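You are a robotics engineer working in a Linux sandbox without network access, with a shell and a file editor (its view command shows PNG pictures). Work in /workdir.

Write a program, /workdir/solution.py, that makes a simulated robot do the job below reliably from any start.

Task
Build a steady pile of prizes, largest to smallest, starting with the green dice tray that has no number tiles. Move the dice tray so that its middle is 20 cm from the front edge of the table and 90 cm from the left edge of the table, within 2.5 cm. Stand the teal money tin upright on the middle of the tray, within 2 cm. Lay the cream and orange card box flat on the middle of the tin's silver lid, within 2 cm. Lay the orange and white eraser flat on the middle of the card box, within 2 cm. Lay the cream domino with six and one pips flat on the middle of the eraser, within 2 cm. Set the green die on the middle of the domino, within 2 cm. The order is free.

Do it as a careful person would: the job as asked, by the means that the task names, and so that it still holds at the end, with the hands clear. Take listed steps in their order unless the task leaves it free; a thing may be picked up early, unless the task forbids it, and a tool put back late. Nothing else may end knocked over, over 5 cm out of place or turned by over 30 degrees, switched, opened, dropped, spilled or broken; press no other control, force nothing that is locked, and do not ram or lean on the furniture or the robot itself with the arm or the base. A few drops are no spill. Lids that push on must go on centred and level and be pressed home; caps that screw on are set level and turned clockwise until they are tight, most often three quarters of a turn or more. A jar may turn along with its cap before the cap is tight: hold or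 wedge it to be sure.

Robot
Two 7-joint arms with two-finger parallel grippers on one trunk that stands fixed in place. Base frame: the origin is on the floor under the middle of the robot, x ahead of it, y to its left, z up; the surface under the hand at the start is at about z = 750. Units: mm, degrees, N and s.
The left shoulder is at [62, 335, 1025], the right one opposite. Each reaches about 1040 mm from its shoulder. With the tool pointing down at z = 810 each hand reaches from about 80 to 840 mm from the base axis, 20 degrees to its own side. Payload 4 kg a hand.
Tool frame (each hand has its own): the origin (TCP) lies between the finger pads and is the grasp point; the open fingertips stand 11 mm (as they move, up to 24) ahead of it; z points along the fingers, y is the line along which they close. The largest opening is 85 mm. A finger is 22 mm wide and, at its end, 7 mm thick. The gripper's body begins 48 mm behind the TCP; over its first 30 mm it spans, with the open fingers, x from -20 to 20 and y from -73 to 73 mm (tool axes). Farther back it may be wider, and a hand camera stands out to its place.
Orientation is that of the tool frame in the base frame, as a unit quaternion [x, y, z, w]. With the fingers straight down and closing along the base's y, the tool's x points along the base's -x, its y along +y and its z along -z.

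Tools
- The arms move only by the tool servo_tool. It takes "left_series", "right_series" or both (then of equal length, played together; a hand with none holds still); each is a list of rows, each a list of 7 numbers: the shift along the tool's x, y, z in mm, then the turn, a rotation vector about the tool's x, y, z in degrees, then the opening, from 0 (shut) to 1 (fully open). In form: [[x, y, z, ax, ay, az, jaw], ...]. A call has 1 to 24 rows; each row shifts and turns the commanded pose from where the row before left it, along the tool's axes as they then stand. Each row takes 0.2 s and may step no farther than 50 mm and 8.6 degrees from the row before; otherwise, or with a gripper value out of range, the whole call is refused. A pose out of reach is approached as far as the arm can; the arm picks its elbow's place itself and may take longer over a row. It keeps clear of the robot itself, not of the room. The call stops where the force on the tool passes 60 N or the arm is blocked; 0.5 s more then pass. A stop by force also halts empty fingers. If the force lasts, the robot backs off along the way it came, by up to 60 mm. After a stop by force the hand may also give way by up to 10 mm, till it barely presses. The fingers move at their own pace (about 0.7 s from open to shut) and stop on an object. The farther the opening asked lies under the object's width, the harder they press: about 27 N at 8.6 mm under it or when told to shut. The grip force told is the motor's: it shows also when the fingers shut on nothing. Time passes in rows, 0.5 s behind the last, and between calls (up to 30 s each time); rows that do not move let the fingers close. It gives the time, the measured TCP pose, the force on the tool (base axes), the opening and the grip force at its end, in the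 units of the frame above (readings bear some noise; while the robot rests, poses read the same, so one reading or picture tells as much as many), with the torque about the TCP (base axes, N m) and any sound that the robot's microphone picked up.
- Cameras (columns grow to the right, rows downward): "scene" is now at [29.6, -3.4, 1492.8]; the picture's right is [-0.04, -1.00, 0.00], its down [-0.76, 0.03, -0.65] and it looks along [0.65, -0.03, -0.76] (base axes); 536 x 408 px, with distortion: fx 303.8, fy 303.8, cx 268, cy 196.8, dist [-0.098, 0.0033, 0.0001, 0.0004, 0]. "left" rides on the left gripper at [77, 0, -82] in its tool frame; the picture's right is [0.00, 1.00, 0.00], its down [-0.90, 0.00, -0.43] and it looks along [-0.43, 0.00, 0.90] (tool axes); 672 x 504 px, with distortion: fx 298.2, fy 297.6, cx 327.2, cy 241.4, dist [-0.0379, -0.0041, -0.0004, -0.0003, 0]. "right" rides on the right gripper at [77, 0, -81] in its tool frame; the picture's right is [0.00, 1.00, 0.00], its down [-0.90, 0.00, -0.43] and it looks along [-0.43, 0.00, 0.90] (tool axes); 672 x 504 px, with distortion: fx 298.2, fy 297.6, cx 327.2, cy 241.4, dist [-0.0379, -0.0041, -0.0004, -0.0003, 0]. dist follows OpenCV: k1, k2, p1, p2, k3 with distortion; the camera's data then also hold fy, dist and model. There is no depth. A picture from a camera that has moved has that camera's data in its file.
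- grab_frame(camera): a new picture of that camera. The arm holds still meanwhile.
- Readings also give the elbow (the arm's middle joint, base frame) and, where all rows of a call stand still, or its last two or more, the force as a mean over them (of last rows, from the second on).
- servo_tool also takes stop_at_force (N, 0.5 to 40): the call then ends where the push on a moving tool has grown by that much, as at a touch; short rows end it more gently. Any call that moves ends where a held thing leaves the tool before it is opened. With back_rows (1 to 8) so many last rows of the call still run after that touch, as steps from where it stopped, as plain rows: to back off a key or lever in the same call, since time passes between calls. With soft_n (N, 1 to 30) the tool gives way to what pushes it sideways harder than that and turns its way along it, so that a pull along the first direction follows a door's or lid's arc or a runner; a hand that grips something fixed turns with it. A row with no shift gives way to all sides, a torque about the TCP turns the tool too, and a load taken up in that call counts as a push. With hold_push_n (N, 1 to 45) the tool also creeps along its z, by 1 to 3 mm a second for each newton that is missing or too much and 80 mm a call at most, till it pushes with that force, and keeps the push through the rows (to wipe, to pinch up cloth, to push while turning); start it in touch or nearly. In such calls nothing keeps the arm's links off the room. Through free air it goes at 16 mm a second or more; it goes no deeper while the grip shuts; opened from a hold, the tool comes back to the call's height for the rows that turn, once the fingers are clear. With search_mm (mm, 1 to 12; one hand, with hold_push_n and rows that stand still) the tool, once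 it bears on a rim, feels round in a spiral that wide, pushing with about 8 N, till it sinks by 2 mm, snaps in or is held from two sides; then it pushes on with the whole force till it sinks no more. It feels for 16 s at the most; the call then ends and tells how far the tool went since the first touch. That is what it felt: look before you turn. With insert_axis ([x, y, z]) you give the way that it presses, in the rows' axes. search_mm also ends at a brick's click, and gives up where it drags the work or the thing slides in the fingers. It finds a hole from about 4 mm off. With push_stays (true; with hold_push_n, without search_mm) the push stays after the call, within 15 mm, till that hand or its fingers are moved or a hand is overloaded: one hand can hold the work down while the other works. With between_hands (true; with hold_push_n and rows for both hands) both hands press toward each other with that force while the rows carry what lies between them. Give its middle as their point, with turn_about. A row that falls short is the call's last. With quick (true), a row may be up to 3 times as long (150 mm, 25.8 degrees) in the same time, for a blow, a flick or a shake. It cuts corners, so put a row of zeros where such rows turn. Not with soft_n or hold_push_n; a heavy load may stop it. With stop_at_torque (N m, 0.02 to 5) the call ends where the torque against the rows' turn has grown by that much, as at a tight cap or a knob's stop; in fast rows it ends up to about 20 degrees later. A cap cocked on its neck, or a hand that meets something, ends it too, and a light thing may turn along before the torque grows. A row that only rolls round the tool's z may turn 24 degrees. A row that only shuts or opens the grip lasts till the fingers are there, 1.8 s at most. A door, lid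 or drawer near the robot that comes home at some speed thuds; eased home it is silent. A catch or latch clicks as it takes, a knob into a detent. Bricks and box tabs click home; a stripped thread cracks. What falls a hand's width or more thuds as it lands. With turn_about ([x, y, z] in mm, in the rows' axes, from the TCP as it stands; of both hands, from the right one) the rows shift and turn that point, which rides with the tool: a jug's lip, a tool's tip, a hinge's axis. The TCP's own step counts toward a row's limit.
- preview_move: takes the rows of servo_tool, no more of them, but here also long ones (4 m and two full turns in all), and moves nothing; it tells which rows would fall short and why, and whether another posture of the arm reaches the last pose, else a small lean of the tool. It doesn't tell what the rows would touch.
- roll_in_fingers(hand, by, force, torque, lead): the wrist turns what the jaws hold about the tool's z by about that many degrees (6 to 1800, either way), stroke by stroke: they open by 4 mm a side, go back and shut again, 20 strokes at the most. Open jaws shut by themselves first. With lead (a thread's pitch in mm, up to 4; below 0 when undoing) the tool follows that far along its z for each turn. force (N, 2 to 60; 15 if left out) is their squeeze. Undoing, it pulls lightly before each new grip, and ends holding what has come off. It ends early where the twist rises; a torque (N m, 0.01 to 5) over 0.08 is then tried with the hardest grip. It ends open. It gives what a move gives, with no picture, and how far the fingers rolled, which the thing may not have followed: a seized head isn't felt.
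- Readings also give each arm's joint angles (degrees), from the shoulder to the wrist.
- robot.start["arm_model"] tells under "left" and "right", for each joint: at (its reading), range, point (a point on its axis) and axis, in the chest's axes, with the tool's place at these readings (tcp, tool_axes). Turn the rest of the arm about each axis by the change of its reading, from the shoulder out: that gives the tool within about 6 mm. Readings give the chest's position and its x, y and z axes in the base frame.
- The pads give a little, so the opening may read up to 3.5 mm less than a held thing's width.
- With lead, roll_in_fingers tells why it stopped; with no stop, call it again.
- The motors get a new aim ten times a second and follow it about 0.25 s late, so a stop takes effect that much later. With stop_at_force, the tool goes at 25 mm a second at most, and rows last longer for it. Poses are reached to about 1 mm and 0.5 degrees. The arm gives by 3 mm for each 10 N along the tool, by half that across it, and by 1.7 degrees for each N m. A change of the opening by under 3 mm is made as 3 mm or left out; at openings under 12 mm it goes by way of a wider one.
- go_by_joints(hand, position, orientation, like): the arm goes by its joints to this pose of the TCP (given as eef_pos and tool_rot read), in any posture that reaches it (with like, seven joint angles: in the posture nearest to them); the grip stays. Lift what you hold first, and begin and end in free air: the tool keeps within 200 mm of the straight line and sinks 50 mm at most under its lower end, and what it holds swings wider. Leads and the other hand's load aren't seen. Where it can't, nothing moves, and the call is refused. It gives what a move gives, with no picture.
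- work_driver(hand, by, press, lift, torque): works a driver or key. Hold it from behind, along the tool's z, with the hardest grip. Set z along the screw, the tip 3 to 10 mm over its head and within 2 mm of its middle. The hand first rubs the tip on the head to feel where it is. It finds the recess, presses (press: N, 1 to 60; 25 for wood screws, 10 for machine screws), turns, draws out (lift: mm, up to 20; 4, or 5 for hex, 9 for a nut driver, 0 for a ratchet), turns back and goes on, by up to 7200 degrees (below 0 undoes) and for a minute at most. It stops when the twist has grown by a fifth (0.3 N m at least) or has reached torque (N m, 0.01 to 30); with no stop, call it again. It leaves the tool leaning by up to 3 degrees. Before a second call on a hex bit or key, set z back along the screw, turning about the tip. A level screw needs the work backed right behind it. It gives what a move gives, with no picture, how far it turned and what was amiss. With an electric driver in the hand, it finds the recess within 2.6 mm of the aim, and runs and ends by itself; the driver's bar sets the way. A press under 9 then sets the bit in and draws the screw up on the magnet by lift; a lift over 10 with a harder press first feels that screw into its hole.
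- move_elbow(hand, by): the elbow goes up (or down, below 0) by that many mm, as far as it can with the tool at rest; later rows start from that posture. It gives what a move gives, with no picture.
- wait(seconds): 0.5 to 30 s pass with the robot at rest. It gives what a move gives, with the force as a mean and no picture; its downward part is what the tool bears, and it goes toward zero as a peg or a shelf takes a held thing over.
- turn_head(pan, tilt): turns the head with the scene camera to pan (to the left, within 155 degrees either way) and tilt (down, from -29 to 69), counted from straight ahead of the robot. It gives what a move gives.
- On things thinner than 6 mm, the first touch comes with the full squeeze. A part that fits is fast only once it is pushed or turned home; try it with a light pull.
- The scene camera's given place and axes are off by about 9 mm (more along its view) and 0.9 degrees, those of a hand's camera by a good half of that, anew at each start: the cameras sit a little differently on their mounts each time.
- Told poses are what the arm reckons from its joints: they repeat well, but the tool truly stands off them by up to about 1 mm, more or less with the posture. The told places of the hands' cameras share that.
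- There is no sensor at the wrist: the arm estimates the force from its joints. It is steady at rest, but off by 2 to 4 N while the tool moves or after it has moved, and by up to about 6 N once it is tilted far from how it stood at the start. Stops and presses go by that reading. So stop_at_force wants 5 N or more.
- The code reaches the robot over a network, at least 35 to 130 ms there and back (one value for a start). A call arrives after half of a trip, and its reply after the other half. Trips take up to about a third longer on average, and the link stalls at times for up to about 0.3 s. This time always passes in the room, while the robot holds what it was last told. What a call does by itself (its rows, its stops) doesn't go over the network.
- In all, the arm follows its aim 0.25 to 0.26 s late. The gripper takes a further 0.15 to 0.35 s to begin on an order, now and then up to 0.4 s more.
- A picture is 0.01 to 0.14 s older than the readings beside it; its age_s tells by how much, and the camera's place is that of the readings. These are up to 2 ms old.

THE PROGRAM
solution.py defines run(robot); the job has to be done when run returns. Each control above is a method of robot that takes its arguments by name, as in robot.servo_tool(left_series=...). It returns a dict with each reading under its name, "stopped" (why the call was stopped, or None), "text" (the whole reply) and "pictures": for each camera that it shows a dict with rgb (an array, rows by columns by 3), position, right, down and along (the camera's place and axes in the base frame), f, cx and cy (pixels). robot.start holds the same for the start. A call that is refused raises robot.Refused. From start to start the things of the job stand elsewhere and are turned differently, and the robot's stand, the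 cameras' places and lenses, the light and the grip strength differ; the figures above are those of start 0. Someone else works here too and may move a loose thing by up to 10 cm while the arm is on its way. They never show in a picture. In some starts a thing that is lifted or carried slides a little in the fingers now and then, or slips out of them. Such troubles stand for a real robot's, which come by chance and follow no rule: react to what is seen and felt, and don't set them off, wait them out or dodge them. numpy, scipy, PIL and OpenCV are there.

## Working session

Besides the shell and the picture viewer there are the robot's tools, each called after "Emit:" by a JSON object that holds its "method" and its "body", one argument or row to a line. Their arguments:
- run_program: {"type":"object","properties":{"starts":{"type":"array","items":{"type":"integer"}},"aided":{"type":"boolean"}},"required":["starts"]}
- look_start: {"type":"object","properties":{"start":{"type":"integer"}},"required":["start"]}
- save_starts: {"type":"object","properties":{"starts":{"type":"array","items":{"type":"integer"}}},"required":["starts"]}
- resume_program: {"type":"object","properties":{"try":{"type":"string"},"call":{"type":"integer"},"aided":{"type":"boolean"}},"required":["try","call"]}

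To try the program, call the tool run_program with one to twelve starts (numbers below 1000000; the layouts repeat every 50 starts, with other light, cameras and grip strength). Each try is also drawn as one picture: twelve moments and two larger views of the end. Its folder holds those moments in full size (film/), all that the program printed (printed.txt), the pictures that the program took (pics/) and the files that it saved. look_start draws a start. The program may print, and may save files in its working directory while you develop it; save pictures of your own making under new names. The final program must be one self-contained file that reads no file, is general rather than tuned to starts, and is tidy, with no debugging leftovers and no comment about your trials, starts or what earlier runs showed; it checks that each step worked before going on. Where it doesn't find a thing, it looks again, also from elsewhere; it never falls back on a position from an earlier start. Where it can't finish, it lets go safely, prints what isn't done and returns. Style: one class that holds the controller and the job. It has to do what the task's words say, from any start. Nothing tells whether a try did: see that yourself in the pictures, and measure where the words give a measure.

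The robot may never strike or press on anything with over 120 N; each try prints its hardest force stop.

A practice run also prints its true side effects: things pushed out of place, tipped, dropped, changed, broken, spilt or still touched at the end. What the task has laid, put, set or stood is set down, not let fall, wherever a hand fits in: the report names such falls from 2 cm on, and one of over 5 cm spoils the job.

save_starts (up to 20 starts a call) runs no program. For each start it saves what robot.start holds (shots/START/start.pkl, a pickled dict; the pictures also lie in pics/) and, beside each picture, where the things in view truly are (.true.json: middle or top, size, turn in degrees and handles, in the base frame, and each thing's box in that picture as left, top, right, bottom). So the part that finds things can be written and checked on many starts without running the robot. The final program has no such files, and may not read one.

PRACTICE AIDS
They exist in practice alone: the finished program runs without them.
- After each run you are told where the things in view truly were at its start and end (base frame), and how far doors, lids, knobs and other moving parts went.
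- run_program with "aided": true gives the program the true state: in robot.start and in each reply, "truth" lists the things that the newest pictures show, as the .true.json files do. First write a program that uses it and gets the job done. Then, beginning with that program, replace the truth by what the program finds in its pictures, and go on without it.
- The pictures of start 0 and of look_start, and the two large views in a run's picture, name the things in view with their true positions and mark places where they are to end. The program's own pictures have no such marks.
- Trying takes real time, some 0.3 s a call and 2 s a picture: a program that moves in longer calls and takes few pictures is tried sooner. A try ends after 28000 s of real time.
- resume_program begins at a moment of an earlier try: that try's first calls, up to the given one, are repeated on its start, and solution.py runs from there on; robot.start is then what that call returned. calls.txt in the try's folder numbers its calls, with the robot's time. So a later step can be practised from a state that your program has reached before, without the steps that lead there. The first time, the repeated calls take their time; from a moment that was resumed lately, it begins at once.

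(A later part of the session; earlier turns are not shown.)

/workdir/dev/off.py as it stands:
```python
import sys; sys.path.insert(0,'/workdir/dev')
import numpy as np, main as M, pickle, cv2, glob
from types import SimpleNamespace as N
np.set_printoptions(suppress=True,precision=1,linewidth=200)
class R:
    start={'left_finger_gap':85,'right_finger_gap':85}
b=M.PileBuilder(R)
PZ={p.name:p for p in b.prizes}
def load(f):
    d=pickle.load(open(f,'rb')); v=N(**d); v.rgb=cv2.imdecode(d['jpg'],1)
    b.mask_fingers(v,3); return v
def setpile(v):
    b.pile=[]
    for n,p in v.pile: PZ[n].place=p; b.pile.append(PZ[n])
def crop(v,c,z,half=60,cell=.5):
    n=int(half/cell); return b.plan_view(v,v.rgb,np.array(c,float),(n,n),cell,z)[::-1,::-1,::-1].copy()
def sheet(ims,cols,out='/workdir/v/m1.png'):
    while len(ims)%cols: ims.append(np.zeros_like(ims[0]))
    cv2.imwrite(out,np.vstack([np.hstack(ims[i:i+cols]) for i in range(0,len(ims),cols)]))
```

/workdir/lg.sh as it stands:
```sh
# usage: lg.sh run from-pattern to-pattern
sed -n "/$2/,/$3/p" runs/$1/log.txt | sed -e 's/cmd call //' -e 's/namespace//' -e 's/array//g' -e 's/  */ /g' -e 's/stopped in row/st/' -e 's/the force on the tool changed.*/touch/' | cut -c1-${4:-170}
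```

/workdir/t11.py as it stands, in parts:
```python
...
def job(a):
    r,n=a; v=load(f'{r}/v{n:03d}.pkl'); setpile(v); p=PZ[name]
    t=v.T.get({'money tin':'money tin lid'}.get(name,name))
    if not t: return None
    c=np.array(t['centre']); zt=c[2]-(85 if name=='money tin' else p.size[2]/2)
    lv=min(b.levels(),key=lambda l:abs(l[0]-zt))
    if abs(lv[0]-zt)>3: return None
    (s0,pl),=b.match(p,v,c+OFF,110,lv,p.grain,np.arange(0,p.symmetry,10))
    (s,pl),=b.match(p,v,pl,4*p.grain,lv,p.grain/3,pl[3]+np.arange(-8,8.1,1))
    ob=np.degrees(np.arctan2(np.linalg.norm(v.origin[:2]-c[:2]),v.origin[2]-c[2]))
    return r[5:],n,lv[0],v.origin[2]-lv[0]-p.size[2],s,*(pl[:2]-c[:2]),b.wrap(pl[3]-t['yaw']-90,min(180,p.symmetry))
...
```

Emit:
{"method": "run_program", "body": {
  "starts": [16,3,105,106,107,108,110,111,112,113],
  "aided": true
}}

```text
start 16: the program ran to its end; ended at 436 s after 253 calls; force stops 0; side effects: none; picture: runs/015_start16/film.png
truly, at the start (base frame, mm): dice tray middle [541.0, 231.0, 769.0], turned -90.0 degrees; table front top [465.0, 50.0, 750.0], turned -90.0 degrees; money tin middle [418.0, -332.0, 793.0], turned -90.0 degrees; dice tray top [541.0, 231.0, 756.0], turned -92.0 degrees; card box middle [873.0, -254.0, 760.0], turned -90.0 degrees; money tin lid middle [418.0, -332.0, 835.0], turned -90.0 degrees; eraser middle [945.0, 154.0, 756.0], turned -90.0 degrees; domino middle [721.0, 154.0, 754.0], turned -90.0 degrees; green die middle [656.0, -172.0, 758.0], turned -141.0 degrees; folded card leaf middle [801.0, 203.0, 764.0], turned to 0.6 degrees (shut -50.0, open 120.0); pen cap middle [800.0, 174.0, 756.0], turned 77.0 degrees; card box tongue middle [822.0, -254.0, 769.0],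 turned to -7.1 degrees (shut 0.0, open 95.0); card box flap middle [821.0, -254.0, 758.0], turned to 38.8 degrees (shut 0.0, open 90.0); black sketch pen middle [809.0, 231.0, 755.0], turned 77.0 degrees; folded card middle [808.0, 201.0, 750.0], turned -104.0 degrees; card box left tab middle [827.0, -226.0, 760.0], turned to 80.0 degrees (shut 90.0, open 95.0)
truly, at the end (base frame, mm): dice tray middle [519.0, 50.0, 769.0], turned -90.0 degrees; table front top [465.0, 50.0, 750.0], turned -90.0 degrees; money tin middle [519.0, 54.0, 799.0], turned -90.0 degrees; dice tray top [519.0, 50.0, 756.0], turned -92.0 degrees; card box middle [520.0, 53.0, 857.0], turned -90.0 degrees; money tin lid middle [519.0, 54.0, 841.0], turned -90.0 degrees; eraser middle [521.0, 52.0, 872.0], turned -90.0 degrees; domino middle [522.0, 52.0, 882.0], turned -90.0 degrees; green die middle [525.0, 52.0, 894.0], turned -180.0 degrees; dice tower middle [530.0, -610.0, 865.0], turned -90.0 degrees; score pad middle [450.0, -762.0, 754.0], turned -93.0 degrees
truly, parts that move: folded card leaf turns from -50 (shut) to 120 (open) degrees: 0.6 at the start, 0.6 to 0.6 on the way, 0.6 at the end; card box tongue turns from 0 (shut) to 95 (open) degrees: -7.1 at the start, -7.1 to -6.1 on the way, -6.1 at the end; card box flap turns from 0 (shut) to 90 (open) degrees: 38.8 at the start, 38.8 to 39.5 on the way, 39.5 at the end; card box left tab turns from 90 (shut) to 95 (open) degrees: 80 at the start, 80 to 80 on the way, 80 at the end; dice cage turns from 0 (shut) to 180 (open) degrees: 0 at the start, 0 to 0 on the way, 0 at the end; number nine tile turns from 0 (shut) to 118 (open) degrees: -0 at the start, -0 to -0 on the way, -0 at the end; number eight tile turns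 from 0 (shut) to 118 (open) degrees: -0 at the start, -0 to -0 on the way, -0 at the end; number seven tile turns from 0 (shut) to 118 (open) degrees: -0 at the start, -0 to -0 on the way, -0 at the end
The pile is built.
transferfail dice tray

start 3: the program ran to its end; ended at 371 s after 217 calls; force stops 0; side effects: none; picture: runs/015_start3/film.png
truly, at the start (base frame, mm): dice tray middle [520.0, 284.0, 769.0], turned -90.0 degrees; table front top [515.0, -50.0, 750.0], turned -90.0 degrees; money tin middle [589.0, -352.0, 793.0], turned -90.0 degrees; dice tray top [520.0, 284.0, 756.0], turned -92.0 degrees; card box middle [724.0, -252.0, 760.0], turned -90.0 degrees; money tin lid middle [589.0, -352.0, 835.0], turned -90.0 degrees; eraser middle [852.0, -208.0, 756.0], turned -90.0 degrees; domino middle [946.0, 171.0, 754.0], turned -90.0 degrees; green die middle [895.0, -163.0, 758.0], turned 0.0 degrees; card box tongue middle [673.0, -252.0, 769.0], turned to -7.1 degrees (shut 0.0, open 95.0); card box flap middle [672.0, -252.0, 758.0], turned to 38.8 degrees (shut 0.0, open 90.0); card box left tab middle [678.0, -224.0, 760.0], turned to 80.0 degrees (shut 90.0, open 95.0); folded card leaf middle [851.0, 103.0, 764.0], turned to 0.6 degrees (shut -50.0, open 120.0); black sketch pen middle [859.0, 131.0, 755.0], turned 77.0 degrees; pen cap middle [850.0, 74.0, 756.0], turned 77.0 degrees
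truly, at the end (base frame, mm): dice tray middle [568.0, -49.0, 769.0], turned -90.0 degrees; table front top [515.0, -50.0, 750.0], turned -90.0 degrees; money tin middle [568.0, -48.0, 799.0], turned -90.0 degrees; dice tray top [568.0, -49.0, 756.0], turned -92.0 degrees; card box middle [570.0, -48.0, 857.0], turned -90.0 degrees; money tin lid middle [568.0, -48.0, 841.0], turned -90.0 degrees; eraser middle [570.0, -47.0, 872.0], turned -90.0 degrees; domino middle [570.0, -47.0, 882.0], turned -90.0 degrees; green die middle [571.0, -48.0, 894.0], turned 0.0 degrees; dice tower middle [580.0, -710.0, 865.0], turned -90.0 degrees
truly, parts that move: card box tongue turns from 0 (shut) to 95 (open) degrees: -7.1 at the start, -7.1 to -6.2 on the way, -6.2 at the end; card box flap turns from 0 (shut) to 90 (open) degrees: 38.8 at the start, 38.8 to 39.1 on the way, 39.1 at the end; card box left tab turns from 90 (shut) to 95 (open) degrees: 80 at the start, 80 to 80 on the way, 80 at the end; folded card leaf turns from -50 (shut) to 120 (open) degrees: 0.6 at the start, 0.6 to 0.6 on the way, 0.6 at the end; dice cage turns from 0 (shut) to 180 (open) degrees: 0 at the start, 0 to 0 on the way, 0 at the end; number nine tile turns from 0 (shut) to 118 (open) degrees: -0 at the start, -0 to -0 on the way, -0 at the end; number eight tile turns from 0 (shut) to 118 (open) degrees: -0 at the start, -0 to -0 on the way, -0 at the end; dice drawer slides from 0 (shut) to 300 (open) mm: 0 at the start, 0 to 0 on the way, 0 at the end
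The pile is built.

start 105: the program ran to its end; ended at 391 s after 216 calls; force stops 0; side effects: none; picture: runs/015_start105/film.png
truly, at the start (base frame, mm): dice tray middle [442.0, 478.0, 769.0], turned -90.0 degrees; table front top [465.0, 50.0, 750.0], turned -90.0 degrees; money tin middle [385.0, -233.0, 793.0], turned -90.0 degrees; dice tray top [442.0, 478.0, 756.0], turned -92.0 degrees; card box middle [597.0, -273.0, 760.0], turned -90.0 degrees; money tin lid middle [385.0, -233.0, 835.0], turned -90.0 degrees; eraser middle [792.0, -63.0, 756.0], turned -90.0 degrees; domino middle [924.0, 191.0, 754.0], turned -90.0 degrees; green die middle [669.0, -152.0, 758.0], turned 45.0 degrees; card box tongue middle [546.0, -273.0, 769.0], turned to -7.1 degrees (shut 0.0, open 95.0); card box left tab middle [551.0, -245.0, 760.0], turned to 80.0 degrees (shut 90.0, open 95.0); card box flap middle [545.0, -273.0, 758.0], turned to 38.8 degrees (shut 0.0, open 90.0)
truly, at the end (base frame, mm): dice tray middle [517.0, 50.0, 769.0], turned -90.0 degrees; table front top [465.0, 50.0, 750.0], turned -90.0 degrees; money tin middle [518.0, 51.0, 799.0], turned -90.0 degrees; dice tray top [517.0, 50.0, 756.0], turned -92.0 degrees; card box middle [518.0, 51.0, 857.0], turned -90.0 degrees; money tin lid middle [518.0, 51.0, 841.0], turned -90.0 degrees; eraser middle [519.0, 52.0, 872.0], turned -90.0 degrees; domino middle [522.0, 53.0, 882.0], turned -89.0 degrees; green die middle [523.0, 53.0, 894.0], turned 1.0 degrees; dice tower middle [530.0, -610.0, 865.0], turned -90.0 degrees; score pad middle [450.0, -762.0, 754.0], turned -93.0 degrees
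truly, parts that move: card box tongue turns from 0 (shut) to 95 (open) degrees: -7.1 at the start, -7.1 to -6.2 on the way, -6.2 at the end; card box left tab turns from 90 (shut) to 95 (open) degrees: 80 at the start, 80 to 80 on the way, 80 at the end; card box flap turns from 0 (shut) to 90 (open) degrees: 38.8 at the start, 38.8 to 39.2 on the way, 39.2 at the end; dice cage turns from 0 (shut) to 180 (open) degrees: 0 at the start, 0 to 0 on the way, 0 at the end; number nine tile turns from 0 (shut) to 118 (open) degrees: -0 at the start, -0 to -0 on the way, -0 at the end; number eight tile turns from 0 (shut) to 118 (open) degrees: -0 at the start, -0 to -0 on the way, -0 at the end; folded card leaf turns from -50 (shut) to 120 (open) degrees: 0.6 at the start, 0.6 to 0.6 on the way, 0.6 at the end; dice drawer slides from 0 (shut) to 300 (open) mm: 0 at the start, 0 to 0 on the way, 0 at the end
The pile is built.

start 106: the program ran to its end; ended at 375 s after 216 calls; force stops 0; side effects: none; picture: runs/015_start106/film.png
truly, at the start (base frame, mm): dice tray middle [538.0, 219.0, 769.0], turned -90.0 degrees; table front top [515.0, -50.0, 750.0], turned -90.0 degrees; money tin middle [475.0, -352.0, 793.0], turned -90.0 degrees; dice tray top [538.0, 219.0, 756.0], turned -92.0 degrees; card box middle [700.0, -221.0, 760.0], turned -90.0 degrees; money tin lid middle [475.0, -352.0, 835.0], turned -90.0 degrees; eraser middle [670.0, 134.0, 756.0], turned -90.0 degrees; domino middle [723.0, 265.0, 754.0], turned -90.0 degrees; green die middle [893.0, -377.0, 758.0], turned -67.0 degrees; card box tongue middle [649.0, -221.0, 769.0], turned to -7.1 degrees (shut 0.0, open 95.0); card box flap middle [648.0, -221.0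, 758.0], turned to 38.8 degrees (shut 0.0, open 90.0); card box left tab middle [654.0, -193.0, 760.0], turned to 80.0 degrees (shut 90.0, open 95.0); folded card leaf middle [851.0, 103.0, 764.0], turned to 0.6 degrees (shut -50.0, open 120.0); black sketch pen middle [859.0, 131.0, 755.0], turned 77.0 degrees; pen cap middle [850.0, 74.0, 756.0], turned 77.0 degrees
truly, at the end (base frame, mm): dice tray middle [568.0, -47.0, 769.0], turned -90.0 degrees; table front top [515.0, -50.0, 750.0], turned -90.0 degrees; money tin middle [569.0, -48.0, 799.0], turned -90.0 degrees; dice tray top [568.0, -47.0, 756.0], turned -92.0 degrees; card box middle [570.0, -45.0, 857.0], turned -90.0 degrees; money tin lid middle [569.0, -48.0, 841.0], turned -90.0 degrees; eraser middle [570.0, -43.0, 872.0], turned -90.0 degrees; domino middle [570.0, -41.0, 882.0], turned -90.0 degrees; green die middle [568.0, -41.0, 894.0], turned -90.0 degrees; dice tower middle [580.0, -710.0, 865.0], turned -90.0 degrees
truly, parts that move: card box tongue turns from 0 (shut) to 95 (open) degrees: -7.1 at the start, -7.1 to -6.3 on the way, -6.3 at the end; card box flap turns from 0 (shut) to 90 (open) degrees: 38.8 at the start, 38.8 to 39.3 on the way, 39.3 at the end; card box left tab turns from 90 (shut) to 95 (open) degrees: 80 at the start, 80 to 80 on the way, 80 at the end; folded card leaf turns from -50 (shut) to 120 (open) degrees: 0.6 at the start, 0.6 to 0.6 on the way, 0.6 at the end; card box right tab turns from 90 (shut) to 95 (open) degrees: 80 at the start, 80 to 80 on the way, 80 at the end; dice cage turns from 0 (shut) to 180 (open) degrees: 0 at the start, 0 to 0 on the way, 0 at the end; number nine tile turns from 0 (shut) to 118 (open) degrees: -0 at the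 start, -0 to -0 on the way, -0 at the end; number eight tile turns from 0 (shut) to 118 (open) degrees: -0 at the start, -0 to -0 on the way, -0 at the end
The pile is built.

start 107: the program ran to its end; ended at 375 s after 217 calls; force stops 0; side effects: none; picture: runs/015_start107/film.png
truly, at the start (base frame, mm): dice tray middle [470.0, 318.0, 769.0], turned -90.0 degrees; table front top [465.0, 0.0, 750.0], turned -90.0 degrees; money tin middle [453.0, -198.0, 793.0], turned -90.0 degrees; dice tray top [470.0, 318.0, 756.0], turned -92.0 degrees; card box middle [790.0, -174.0, 760.0], turned -90.0 degrees; money tin lid middle [453.0, -198.0, 835.0], turned -90.0 degrees; eraser middle [710.0, 56.0, 756.0], turned -90.0 degrees; domino middle [846.0, 297.0, 754.0], turned -90.0 degrees; green die middle [752.0, -332.0, 758.0], turned -62.0 degrees; card box tongue middle [739.0, -174.0, 769.0], turned to -7.1 degrees (shut 0.0, open 95.0); card box flap middle [738.0, -174.0, 758.0], turned to 38.8 degrees (shut 0.0, open 90.0); card box left tab middle [744.0, -146.0, 760.0], turned to 80.0 degrees (shut 90.0, open 95.0); folded card leaf middle [801.0, 153.0, 764.0], turned to 0.6 degrees (shut -50.0, open 120.0); pen cap middle [800.0, 124.0, 756.0], turned 77.0 degrees; black sketch pen middle [809.0, 181.0, 755.0], turned 77.0 degrees; folded card middle [808.0, 151.0, 750.0], turned -104.0 degrees
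truly, at the end (base frame, mm): dice tray middle [517.0, 2.0, 769.0], turned -90.0 degrees; table front top [465.0, 0.0, 750.0], turned -90.0 degrees; money tin middle [516.0, 6.0, 799.0], turned -90.0 degrees; dice tray top [517.0, 2.0, 756.0], turned -92.0 degrees; card box middle [515.0, 4.0, 857.0], turned -90.0 degrees; money tin lid middle [516.0, 6.0, 841.0], turned -90.0 degrees; eraser middle [515.0, 1.0, 872.0], turned -89.0 degrees; domino middle [514.0, 2.0, 882.0], turned -91.0 degrees; green die middle [514.0, 3.0, 894.0], turned -90.0 degrees; dice tower middle [530.0, -660.0, 865.0], turned -90.0 degrees; white die middle [635.0, 645.0, 758.0], turned -40.0 degrees
truly, parts that move: card box tongue turns from 0 (shut) to 95 (open) degrees: -7.1 at the start, -7.1 to -6.2 on the way, -6.2 at the end; card box flap turns from 0 (shut) to 90 (open) degrees: 38.8 at the start, 38.8 to 39.3 on the way, 39.3 at the end; card box left tab turns from 90 (shut) to 95 (open) degrees: 80 at the start, 80 to 80 on the way, 80 at the end; folded card leaf turns from -50 (shut) to 120 (open) degrees: 0.6 at the start, 0.6 to 0.6 on the way, 0.6 at the end; dice cage turns from 0 (shut) to 180 (open) degrees: 0 at the start, 0 to 0 on the way, 0 at the end; number nine tile turns from 0 (shut) to 118 (open) degrees: -0 at the start, -0 to -0 on the way, -0 at the end; number eight tile turns from 0 (shut) to 118 (open) degrees: -0 at the start, -0 to -0 on the way, -0 at the end; number seven tile turns from 0 (shut) to 118 (open) degrees: -0 at the start, -0 to -0 on the way, -0 at the end
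The pile is built.

start 108: the program ran to its end; ended at 422 s after 245 calls; force stops 0; side effects: none; picture: runs/015_start108/film.png
truly, at the start (base frame, mm): dice tray middle [550.0, 421.0, 769.0], turned -90.0 degrees; table front top [515.0, 50.0, 750.0], turned -90.0 degrees; money tin middle [457.0, -179.0, 793.0], turned -90.0 degrees; dice tray top [550.0, 421.0, 756.0], turned -92.0 degrees; card box middle [731.0, -151.0, 760.0], turned -90.0 degrees; money tin lid middle [457.0, -179.0, 835.0], turned -90.0 degrees; eraser middle [817.0, -37.0, 756.0], turned -90.0 degrees; domino middle [819.0, 248.0, 754.0], turned -90.0 degrees; green die middle [916.0, -199.0, 758.0], turned -19.0 degrees; card box tongue middle [681.0, -151.0, 769.0], turned to -7.1 degrees (shut 0.0, open 95.0); card box flap middle [679.0, -151.0, 758.0], turned to 38.8 degrees (shut 0.0, open 90.0); card box left tab middle [685.0, -123.0, 760.0], turned to 80.0 degrees (shut 90.0, open 95.0)
truly, at the end (base frame, mm): dice tray middle [569.0, 50.0, 769.0], turned -90.0 degrees; table front top [515.0, 50.0, 750.0], turned -90.0 degrees; money tin middle [569.0, 51.0, 799.0], turned -90.0 degrees; dice tray top [569.0, 50.0, 756.0], turned -92.0 degrees; card box middle [569.0, 50.0, 857.0], turned -90.0 degrees; money tin lid middle [569.0, 51.0, 841.0], turned -90.0 degrees; eraser middle [569.0, 52.0, 872.0], turned -90.0 degrees; domino middle [570.0, 53.0, 882.0], turned -91.0 degrees; green die middle [569.0, 51.0, 894.0], turned 0.0 degrees; dice tower middle [580.0, -610.0, 865.0], turned -90.0 degrees
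truly, parts that move: card box tongue turns from 0 (shut) to 95 (open) degrees: -7.1 at the start, -7.1 to -6.3 on the way, -6.3 at the end; card box flap turns from 0 (shut) to 90 (open) degrees: 38.8 at the start, 38.8 to 39.2 on the way, 39.2 at the end; card box left tab turns from 90 (shut) to 95 (open) degrees: 80 at the start, 80 to 80 on the way, 80 at the end; dice cage turns from 0 (shut) to 180 (open) degrees: 0 at the start, 0 to 0 on the way, 0 at the end; card box right tab turns from 90 (shut) to 95 (open) degrees: 80 at the start, 80 to 80 on the way, 80 at the end; folded card leaf turns from -50 (shut) to 120 (open) degrees: 0.6 at the start, 0.6 to 0.6 on the way, 0.6 at the end; number nine tile turns from 0 (shut) to 118 (open) degrees: -0 at the start, -0 to -0 on the way, -0 at the end; dice drawer slides from 0 (shut) to 300 (open) mm: 0 at the start, 0 to 0 on the way, 0 at the end
The pile is built.
STOP stopped in row 10 (right hand): the held thing lef; transferfail eraser

start 110: the program ran to its end; ended at 390 s after 219 calls; force stops 0; side effects: none; picture: runs/015_start110/film.png
truly, at the start (base frame, mm): dice tray middle [421.0, 547.0, 769.0], turned -90.0 degrees; table front top [465.0, 50.0, 750.0], turned -90.0 degrees; money tin middle [488.0, -403.0, 793.0], turned -90.0 degrees; dice tray top [421.0, 547.0, 756.0], turned -92.0 degrees; card box middle [772.0, -84.0, 760.0], turned -90.0 degrees; money tin lid middle [488.0, -403.0, 835.0], turned -90.0 degrees; eraser middle [666.0, 176.0, 756.0], turned -90.0 degrees; domino middle [749.0, 367.0, 754.0], turned -90.0 degrees; green die middle [795.0, -243.0, 758.0], turned -64.0 degrees; card box tongue middle [722.0, -84.0, 769.0], turned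 to -7.1 degrees (shut 0.0, open 95.0); folded card leaf middle [801.0, 203.0, 764.0], turned to 0.6 degrees (shut -50.0, open 120.0); pen cap middle [800.0, 174.0, 756.0], turned 77.0 degrees; black sketch pen middle [809.0, 231.0, 755.0], turned 77.0 degrees; folded card middle [808.0, 201.0, 750.0], turned -104.0 degrees; blue die middle [812.0, 58.0, 759.0], turned -86.0 degrees; blue die middle [811.0, 77.0, 759.0], turned -83.0 degrees
truly, at the end (base frame, mm): dice tray middle [516.0, 53.0, 769.0], turned -90.0 degrees; table front top [465.0, 50.0, 750.0], turned -90.0 degrees; money tin middle [517.0, 53.0, 799.0], turned -90.0 degrees; dice tray top [516.0, 53.0, 756.0], turned -92.0 degrees; card box middle [517.0, 52.0, 857.0], turned -90.0 degrees; money tin lid middle [517.0, 53.0, 841.0], turned -90.0 degrees; eraser middle [517.0, 50.0, 872.0], turned -90.0 degrees; domino middle [517.0, 51.0, 882.0], turned -89.0 degrees; green die middle [516.0, 52.0, 894.0], turned -90.0 degrees; dice tower middle [530.0, -610.0, 865.0], turned -90.0 degrees; score pad middle [450.0, -762.0, 754.0], turned -93.0 degrees
truly, parts that move: card box tongue turns from 0 (shut) to 95 (open) degrees: -7.1 at the start, -7.1 to -6.3 on the way, -6.3 at the end; folded card leaf turns from -50 (shut) to 120 (open) degrees: 0.6 at the start, 0.6 to 0.6 on the way, 0.6 at the end; dice cage turns from 0 (shut) to 180 (open) degrees: 0 at the start, 0 to 0 on the way, 0 at the end; card box flap turns from 0 (shut) to 90 (open) degrees: 38.8 at the start, 38.8 to 39.2 on the way, 39.2 at the end; number nine tile turns from 0 (shut) to 118 (open) degrees: -0 at the start, -0 to -0 on the way, -0 at the end; dice drawer slides from 0 (shut) to 300 (open) mm: 0 at the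 start, 0 to 0 on the way, 0 at the end; card box left tab turns from 90 (shut) to 95 (open) degrees: 80 at the start, 80 to 80 on the way, 80 at the end; paper drawer slides from 0 (shut) to 300 (open) mm: 0 at the start, 0 to 0 on the way, 0 at the end
The pile is built.

start 111: the program ran to its end; ended at 373 s after 217 calls; force stops 0; side effects: none; picture: runs/015_start111/film.png
truly, at the start (base frame, mm): dice tray middle [594.0, 301.0, 769.0], turned -90.0 degrees; table front top [465.0, 0.0, 750.0], turned -90.0 degrees; money tin middle [595.0, -183.0, 793.0], turned -90.0 degrees; dice tray top [594.0, 301.0, 756.0], turned -92.0 degrees; card box middle [739.0, -421.0, 760.0], turned -90.0 degrees; money tin lid middle [595.0, -183.0, 835.0], turned -90.0 degrees; eraser middle [864.0, 121.0, 756.0], turned -90.0 degrees; domino middle [748.0, 269.0, 754.0], turned -90.0 degrees; green die middle [804.0, -344.0, 758.0], turned -9.0 degrees; card box tongue middle [688.0, -421.0, 769.0], turned to -7.1 degrees (shut 0.0, open 95.0); folded card leaf middle [801.0, 153.0, 764.0], turned to 0.6 degrees (shut -50.0, open 120.0); pen cap middle [800.0, 124.0, 756.0], turned 77.0 degrees; black sketch pen middle [809.0, 181.0, 755.0], turned 77.0 degrees; folded card middle [808.0, 151.0, 750.0], turned -104.0 degrees; blue die middle [811.0, 27.0, 759.0], turned -83.0 degrees; blue die middle [812.0, 8.0, 759.0], turned -86.0 degrees
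truly, at the end (base frame, mm): dice tray middle [516.0, 2.0, 769.0], turned -90.0 degrees; table front top [465.0, 0.0, 750.0], turned -90.0 degrees; money tin middle [517.0, 5.0, 799.0], turned -90.0 degrees; dice tray top [516.0, 2.0, 756.0], turned -92.0 degrees; card box middle [515.0, 3.0, 857.0], turned -90.0 degrees; money tin lid middle [517.0, 5.0, 841.0], turned -90.0 degrees; eraser middle [514.0, 1.0, 872.0], turned -90.0 degrees; domino middle [515.0, 3.0, 882.0], turned -91.0 degrees; green die middle [516.0, 4.0, 894.0], turned -2.0 degrees; dice tower middle [530.0, -660.0, 865.0], turned -90.0 degrees; white die middle [635.0, 645.0, 758.0], turned -40.0 degrees
truly, parts that move: card box tongue turns from 0 (shut) to 95 (open) degrees: -7.1 at the start, -7.1 to -6.1 on the way, -6.1 at the end; folded card leaf turns from -50 (shut) to 120 (open) degrees: 0.6 at the start, 0.6 to 0.6 on the way, 0.6 at the end; dice cage turns from 0 (shut) to 180 (open) degrees: 0 at the start, 0 to 0 on the way, 0 at the end; card box flap turns from 0 (shut) to 90 (open) degrees: 38.8 at the start, 38.8 to 39.3 on the way, 39.3 at the end; number nine tile turns from 0 (shut) to 118 (open) degrees: -0 at the start, -0 to -0 on the way, -0 at the end; number eight tile turns from 0 (shut) to 118 (open) degrees: -0 at the start, -0 to -0 on the way, -0 at the end; number seven tile turns from 0 (shut) to 118 (open) degrees: -0 at the start, -0 to -0 on the way, -0 at the end; dice drawer slides from 0 (shut) to 300 (open) mm: 0 at the start, 0 to 0 on the way, 0 at the end
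The pile is built.

start 112: the program ran to its end; ended at 371 s after 217 calls; force stops 0; side effects: none; picture: runs/015_start112/film.png
truly, at the start (base frame, mm): dice tray middle [545.0, 172.0, 769.0], turned -90.0 degrees; table front top [465.0, -50.0, 750.0], turned -90.0 degrees; money tin middle [400.0, -420.0, 793.0], turned -90.0 degrees; dice tray top [545.0, 172.0, 756.0], turned -92.0 degrees; card box middle [605.0, -298.0, 760.0], turned -90.0 degrees; money tin lid middle [400.0, -420.0, 835.0], turned -90.0 degrees; eraser middle [662.0, -223.0, 756.0], turned -90.0 degrees; domino middle [800.0, 241.0, 754.0], turned -90.0 degrees; green die middle [782.0, -409.0, 758.0], turned 29.0 degrees; card box tongue middle [554.0, -298.0, 769.0], turned to -7.1 degrees (shut 0.0, open 95.0); card box flap middle [553.0, -298.0, 758.0], turned to 38.8 degrees (shut 0.0, open 90.0); card box left tab middle [559.0, -270.0, 760.0], turned to 80.0 degrees (shut 90.0, open 95.0); dice tower middle [530.0, -710.0, 865.0], turned -90.0 degrees
truly, at the end (base frame, mm): dice tray middle [518.0, -50.0, 769.0], turned -90.0 degrees; table front top [465.0, -50.0, 750.0], turned -90.0 degrees; money tin middle [518.0, -50.0, 799.0], turned -90.0 degrees; dice tray top [518.0, -50.0, 756.0], turned -92.0 degrees; card box middle [518.0, -48.0, 857.0], turned -90.0 degrees; money tin lid middle [518.0, -50.0, 841.0], turned -90.0 degrees; eraser middle [518.0, -47.0, 872.0], turned -90.0 degrees; domino middle [516.0, -44.0, 882.0], turned -90.0 degrees; green die middle [518.0, -46.0, 894.0], turned -1.0 degrees; dice tower middle [530.0, -710.0, 865.0], turned -90.0 degrees; white die middle [635.0, 595.0, 758.0], turned -40.0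 degrees; white die middle [600.0, 650.0, 758.0], turned -78.0 degrees
truly, parts that move: card box tongue turns from 0 (shut) to 95 (open) degrees: -7.1 at the start, -7.1 to -6.2 on the way, -6.2 at the end; card box flap turns from 0 (shut) to 90 (open) degrees: 38.8 at the start, 38.8 to 39.1 on the way, 39.1 at the end; card box left tab turns from 90 (shut) to 95 (open) degrees: 80 at the start, 80 to 80 on the way, 80 at the end; dice cage turns from 0 (shut) to 180 (open) degrees: 0 at the start, 0 to 0 on the way, 0 at the end; number nine tile turns from 0 (shut) to 118 (open) degrees: -0 at the start, -0 to -0 on the way, -0 at the end; number eight tile turns from 0 (shut) to 118 (open) degrees: -0 at the start, -0 to -0 on the way, -0 at the end; number seven tile turns from 0 (shut) to 118 (open) degrees: -0 at the start, -0 to -0 on the way, -0 at the end; folded card leaf turns from -50 (shut) to 120 (open) degrees: 0.6 at the start, 0.6 to 0.6 on the way, 0.6 at the end
The pile is built.

start 113: the program ran to its end; ended at 394 s after 223 calls; force stops 0; side effects: none; picture: runs/015_start113/film.png
truly, at the start (base frame, mm): dice tray middle [468.0, 505.0, 769.0], turned -90.0 degrees; table front top [465.0, 0.0, 750.0], turned -90.0 degrees; money tin middle [395.0, -334.0, 793.0], turned -90.0 degrees; dice tray top [468.0, 505.0, 756.0], turned -92.0 degrees; card box middle [745.0, -316.0, 760.0], turned -90.0 degrees; money tin lid middle [395.0, -334.0, 835.0], turned -90.0 degrees; eraser middle [666.0, -76.0, 756.0], turned -90.0 degrees; domino middle [751.0, 113.0, 754.0], turned -90.0 degrees; green die middle [845.0, -126.0, 758.0], turned -167.0 degrees; card box tongue middle [694.0, -316.0, 769.0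], turned to -7.1 degrees (shut 0.0, open 95.0); card box left tab middle [699.0, -288.0, 760.0], turned to 80.0 degrees (shut 90.0, open 95.0); folded card leaf middle [801.0, 153.0, 764.0], turned to 0.6 degrees (shut -50.0, open 120.0); pen cap middle [800.0, 124.0, 756.0], turned 77.0 degrees; black sketch pen middle [809.0, 181.0, 755.0], turned 77.0 degrees; folded card middle [808.0, 151.0, 750.0], turned -104.0 degrees
truly, at the end (base frame, mm): dice tray middle [520.0, 0.0, 769.0], turned -90.0 degrees; table front top [465.0, 0.0, 750.0], turned -90.0 degrees; money tin middle [521.0, 2.0, 799.0], turned -90.0 degrees; dice tray top [520.0, 0.0, 756.0], turned -92.0 degrees; card box middle [522.0, 1.0, 857.0], turned -90.0 degrees; money tin lid middle [521.0, 2.0, 841.0], turned -90.0 degrees; eraser middle [522.0, 1.0, 872.0], turned -90.0 degrees; domino middle [523.0, 2.0, 882.0], turned -90.0 degrees; green die middle [523.0, 3.0, 894.0], turned 180.0 degrees; dice tower middle [530.0, -660.0, 865.0], turned -90.0 degrees
truly, parts that move: card box tongue turns from 0 (shut) to 95 (open) degrees: -7.1 at the start, -7.1 to -6.3 on the way, -6.3 at the end; card box left tab turns from 90 (shut) to 95 (open) degrees: 80 at the start, 80 to 80 on the way, 80 at the end; folded card leaf turns from -50 (shut) to 120 (open) degrees: 0.6 at the start, 0.6 to 0.6 on the way, 0.6 at the end; dice cage turns from 0 (shut) to 180 (open) degrees: 0 at the start, 0 to 0 on the way, 0 at the end; card box flap turns from 0 (shut) to 90 (open) degrees: 38.8 at the start, 38.8 to 39.1 on the way, 39.1 at the end; number nine tile turns from 0 (shut) to 118 (open) degrees: -0 at the start, -0 to -0 on the way, -0 at the end; number eight tile turns from 0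 (shut) to 118 (open) degrees: -0 at the start, -0 to -0 on the way, -0 at the end; number seven tile turns from 0 (shut) to 118 (open) degrees: -0 at the start, -0 to -0 on the way, -0 at the end
The pile is built.
miss green die v42
```

```bash
cd /workdir && sh lg.sh 015_start16 'pick dice tray' 'transfer dice tray T' 150 | cut -c1-150 | head -32; echo; sh lg.sh 015_start108 'pick eraser' 'grasp eraser' 200 | head -16; echo; grep -v '^  cmd' runs/015_start113/log.txt | grep die | cut -c1-200
```

```text
pick dice tray True
 left 3 [541.3 345.4 801.5] F [-1.6, 0.2, -4.5] gap 8.1 40.1 q [-16 43 -22 97 22 44 -16] t 90.0 
 left 10 [515.8 167.3 803.9] F [0.6, 3.7, 4.2] gap 8.1 41.3 q [ 7 42 -19 97 19 44 -36] t 92.5 
 left 22 5 [515.5 166.1 803.9] F [0.8, 0.6, -2.0] gap 8.1 40.3 q [ 7 42 -19 97 19 44 -35] t 93.7 st 3 (left hand): touch
 left 3 [516. 166.5 806.7] F [-0.1, 1.1, -2.8] gap 8.1 40.9 q [ 7 42 -20 96 18 45 -35] t 94.9 
 left 24 5 [516.4 166.8 804.1] F [0.8, 0.9, -2.0] gap 8.1 40.5 q [ 7 42 -20 97 18 44 -35] t 96.5 st 5 (left hand): touch
 left 1 [515.9 166.7 803.8] F [0.5, 1.1, -1.0] gap 8.1 40.7 q [ 7 42 -19 97 18 44 -35] t 97.3 
 left 10 [541.6 344.3 804.1] F [0.1, -1.1, 1.9] gap 8.1 40.9 q [-14 42 -19 97 19 44 -15] t 100.1 
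 left 23 5 [541.3 345.2 803.9] F [-0.6, 0.0, 1.6] gap 8.1 40.3 q [-14 42 -20 97 19 44 -14] t 101.2 st 3 (left hand): touch
 left 3 [541.1 345.2 806.3] F [0.7, 0.1, -1.5] gap 8.1 40.5 q [-14 42 -20 97 19 44 -14] t 102.4 
 left 24 5 [542.3 344.8 803.9] F [1.1, -0.1, 1.2] gap 8.1 40.7 q [-14 42 -20 97 19 44 -14] t 104.2 st 6 (left hand): touch
 left 6 5 [541.8 344.9 804. ] F [-0.5, -0.2, 2.1] gap 8.1 40.8 q [-14 42 -20 97 19 44 -14] t 105.4 st 2 (left hand): touch
 left 1 [541.6 344.9 804.1] F [0.2, 0.1, 0.1] gap 32.5 0.0 q [-14 42 -19 98 19 43 -14] t 106.5 
 left 7 [542.6 344.9 864.1] F [-0.5, 1.5, 0.5] gap 32.5 0.1 q [-16 36 -21 94 16 52 -12] t 108.5 
transfer dice tray False
 left 1 [542.3 344.7 863.8] F [-0.5, 1.6, 0.4] gap 85.3 0.0 q [-16 36 -21 94 16 52 -12] t 110.1 
 left 5 [ 541.4 344.7 1001. ] F [0.4, -0.4, -2.5] gap 85.3 0.2 q [-17 27 -23 82 11 73 -7] t 111.7 
 left 0 [485.8 229.5 999.6] F [1.3, 1.7, -0.4] gap 85.3 0.1 q [ -5 12 -25 105 13 50 -27] t 113.6 
 left 1 [488.8 230. 988.8] F [0.9, 0.1, 0.6] gap 85.3 0.0 q [ -5 14 -25 106 14 49 -27] t 114.4 
spot dice tray v 17 [541.8 229.9 750. 0. ] [(0.85, 750)] err [-0.2 0.9 0. ] ([542.0, 229.0, 769.0], 0)
grasp dice tray left (0, 115, 0, 8) yaw 0 tilt 10 gap 32 cost 40 [541.8 229.9 750. 0. ] [516. 51. 750. 0.]
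 left 1 [488.9 230.2 989. ] F [1.0, 0.0, 1.0] gap 85.3 0.0 q [ -5 14 -25 106 14 49 -27] t 117.1 
 left 1 [ 486.7 230.4 1000.5] F [1.3, -0.1, 1.5] gap 85.3 0.0 q [ -5 13 -25 104 13 51 -26] t 117.9 
 left 0 [521. 345.2 999.4] F [1.1, 0.3, -1.9] gap 85.3 0.1 q [-26 20 -33 96 13 58 -10] t 119.6 
 left 5 [540. 344.4 866.1] F [0.4, -1.0, -0.1] gap 85.3 0.1 q [-19 32 -25 105 22 38 -17] t 121.2 
spot dice tray v 18 [541.8 228.6 750. 0. ] [(0.79, 750)] err [-0.2 -0.4 0. ] ([542.0, 229.0, 769.0], 0)
 left 1 [539.9 344.7 866.6] F [0.4, -1.1, -0.1] gap 31.9 0.1 q [-20 32 -25 105 22 38 -18] t 124.7 
 left 9 8 [539.1 344. 825.8] F [0.0, 0.4, 0.7] gap 31.9 0.0 q [-17 36 -22 108 24 31 -20] t 127.1 
spot dice tray v 19 [541.8 228.6 750. 0. ] [(0.76, 750)] err [-0.2 -0.4 0. ] ([542.0, 229.0, 769.0], 0)
 left 17 8 [539.2 343.9 785.2] F [0.8, 0.1, 0.6] gap 31.9 0.1 q [-15 40 -19 110 29 24 -25] t 132.8 
spot dice tray v 20 [541.8 228.6 750. 0. ] [(0.72, 750)] err [-0.2 -0.4 0. ] ([542.0, 229.0, 769.0], 0)
 left 1 [539.5 343.8 785.6] F [1.1, 0.0, 0.3] gap 8.1 40.4 q [-15 40 -18 110 29 24 -25] t 135.9 

pick eraser True
 right 3 [815.2 -36.8 790.9] F [-0.3, 0.1, -1.7] gap 62.1 34.6 q [ 27 69 7 40 6 48 -29] t 241.8 
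 right 18 [673.8 12.5 841.9] F [-0.4, 0.2, -0.7] gap 52.5 0.0 q [ 41 51 12 72 8 38 -40] t 244.4 st 10 (right hand): the held thing left the tool; the commanded pose is now the measured one
 right 1 [674.3 12.6 841.5] F [0.0, -0.4, -0.5] gap 85.1 0.0 q [ 41 51 12 72 8 38 -40] t 245.7 
 right 7 [673.8 12.3 902.1] F [-0.2, -0.8, -1.1] gap 85.1 0.0 q [ 41 47 11 68 8 45 -38] t 247.7 
transfer eraser False
 right 4 [637. 13.3 999.7] F [0.2, -1.5, 0.0] gap 85.1 0.0 q [ 43 38 12 66 8 56 -38] t 249.3 
 right 0 [615.8 12.5 999.6] F [0.3, 0.3, -0.1] gap 85.1 0.0 q [ 33 41 -6 57 13 70 -40] t 250.9 
 right 2 [624.1 12.4 962.7] F [-0.7, 0.1, -0.2] gap 85.1 0.0 q [ 33 43 -5 60 14 65 -40] t 251.9 
spot eraser v 32 [720.6 -1.5 750. 0. ] [(0.93, 750), (0.65, 756), (0.47, 846), (0.54, 866)] err [ 1.6 1.5 -1. ] ([719.0, -3.0, 756.0], 0)
 right 2 [ 615.9 12.9 1000.1] F [-0.4, -0.3, -0.5] gap 85.1 0.1 q [ 33 41 -5 57 13 70 -40] t 255.3 
 right 0 [ 516.7 51.7 1066.9] F [-0.8, 0.6, -0.3] gap 85.1 0.1 q [ 42 32 -5 61 14 77 -48] t 256.6 
spot card box v 33 [571. 50.5 846. 0. ] [(0.39, 750), (0.44, 756), (0.67, 846)] err [2. 0.5 0. ] ([569.0, 50.0, 857.0], 0)
lies card box True [ 0.8 -0.8 0. ]
grasp eraser left (0, 0, 0, 62) yaw 0 tilt 15 gap 85.0 cost 46 [720.6 -1.5 750. 0. ] [571. 50.5 866. 0. ]
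pick eraser True

cand green die [array([ 847.9, -125.5,  750. ,   15. ]), array([ 945.6, -752. ,  750. ,   30. ]), array([599.5, 700.7, 750. ,  15. ])] 1.1
spot green die v 38 [ 846.4 -126.5  750.    14. ] [(0.75, 750)] err [ 1.4 -0.5  1. ] ([845.0, -126.0, 758.0], 0)
grasp green die right (0, 0, 0, 16) yaw 0 tilt 25 gap 40 cost 53 [ 846.4 -126.5  750.    14. ] [523.7   1.5 886.    0. ]
spot green die v 39 [ 846.9 -127.   750.    14. ] [(0.82, 750)] err [ 1.9 -1.   1. ] ([845.0, -126.0, 758.0], 0)
spot green die v 40 [ 846.9 -127.   750.    14. ] [(0.8, 750)] err [ 1.9 -1.   1. ] ([845.0, -126.0, 758.0], 0)
spot green die v 41 [ 846.9 -127.5  750.    14. ] [(0.78, 750)] err [ 1.9 -1.5  1. ] ([845.0, -126.0, 758.0], 0)
pick green die True
transfer green die True
spot green die v 42 None [(0.22, 750), (0.12, 756), (0.49, 846), (0.48, 866), (0.44, 878), (0.43, 886)] err None ([523.0, 3.0, 894.0], 0)
spot green die v 43 [525.7   3.  886.   -1. ] [(0.21, 750), (0.12, 756), (0.51, 846), (0.49, 866), (0.48, 878), (0.47, 886)] err [ 2.7  0.  -1. ] ([523.0, 3.0, 894.0], 0)
lies green die True [2.  1.5 0. ]
```

```bash
cd /workdir && python3 - <<'E'
import sys,re; sys.path.insert(0,'dev')
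from off import *
ims=[]
for r in sorted(glob.glob('runs/01[45]*')):
    L=[l for l in open(r+'/log.txt') if l.startswith('spot green die')]
    for l in (L[0],L[-1]):
        n=int(re.search(r' v (\d+)',l)[1]); v=load(f'{r}/v{n:03d}.pkl'); c=v.T['green die']['centre']
        im=crop(v,c[:2],c[2]+8,30,.4); cv2.putText(im,r[14:]+' '+re.findall(r'\((0\.\d+), \d+\)',l)[-1 if c[2]>800 else 0],(2,12),0,.45,(0,255,255)); ims.append(im)
sheet(ims,8)
E
```

```text
(no output)
```

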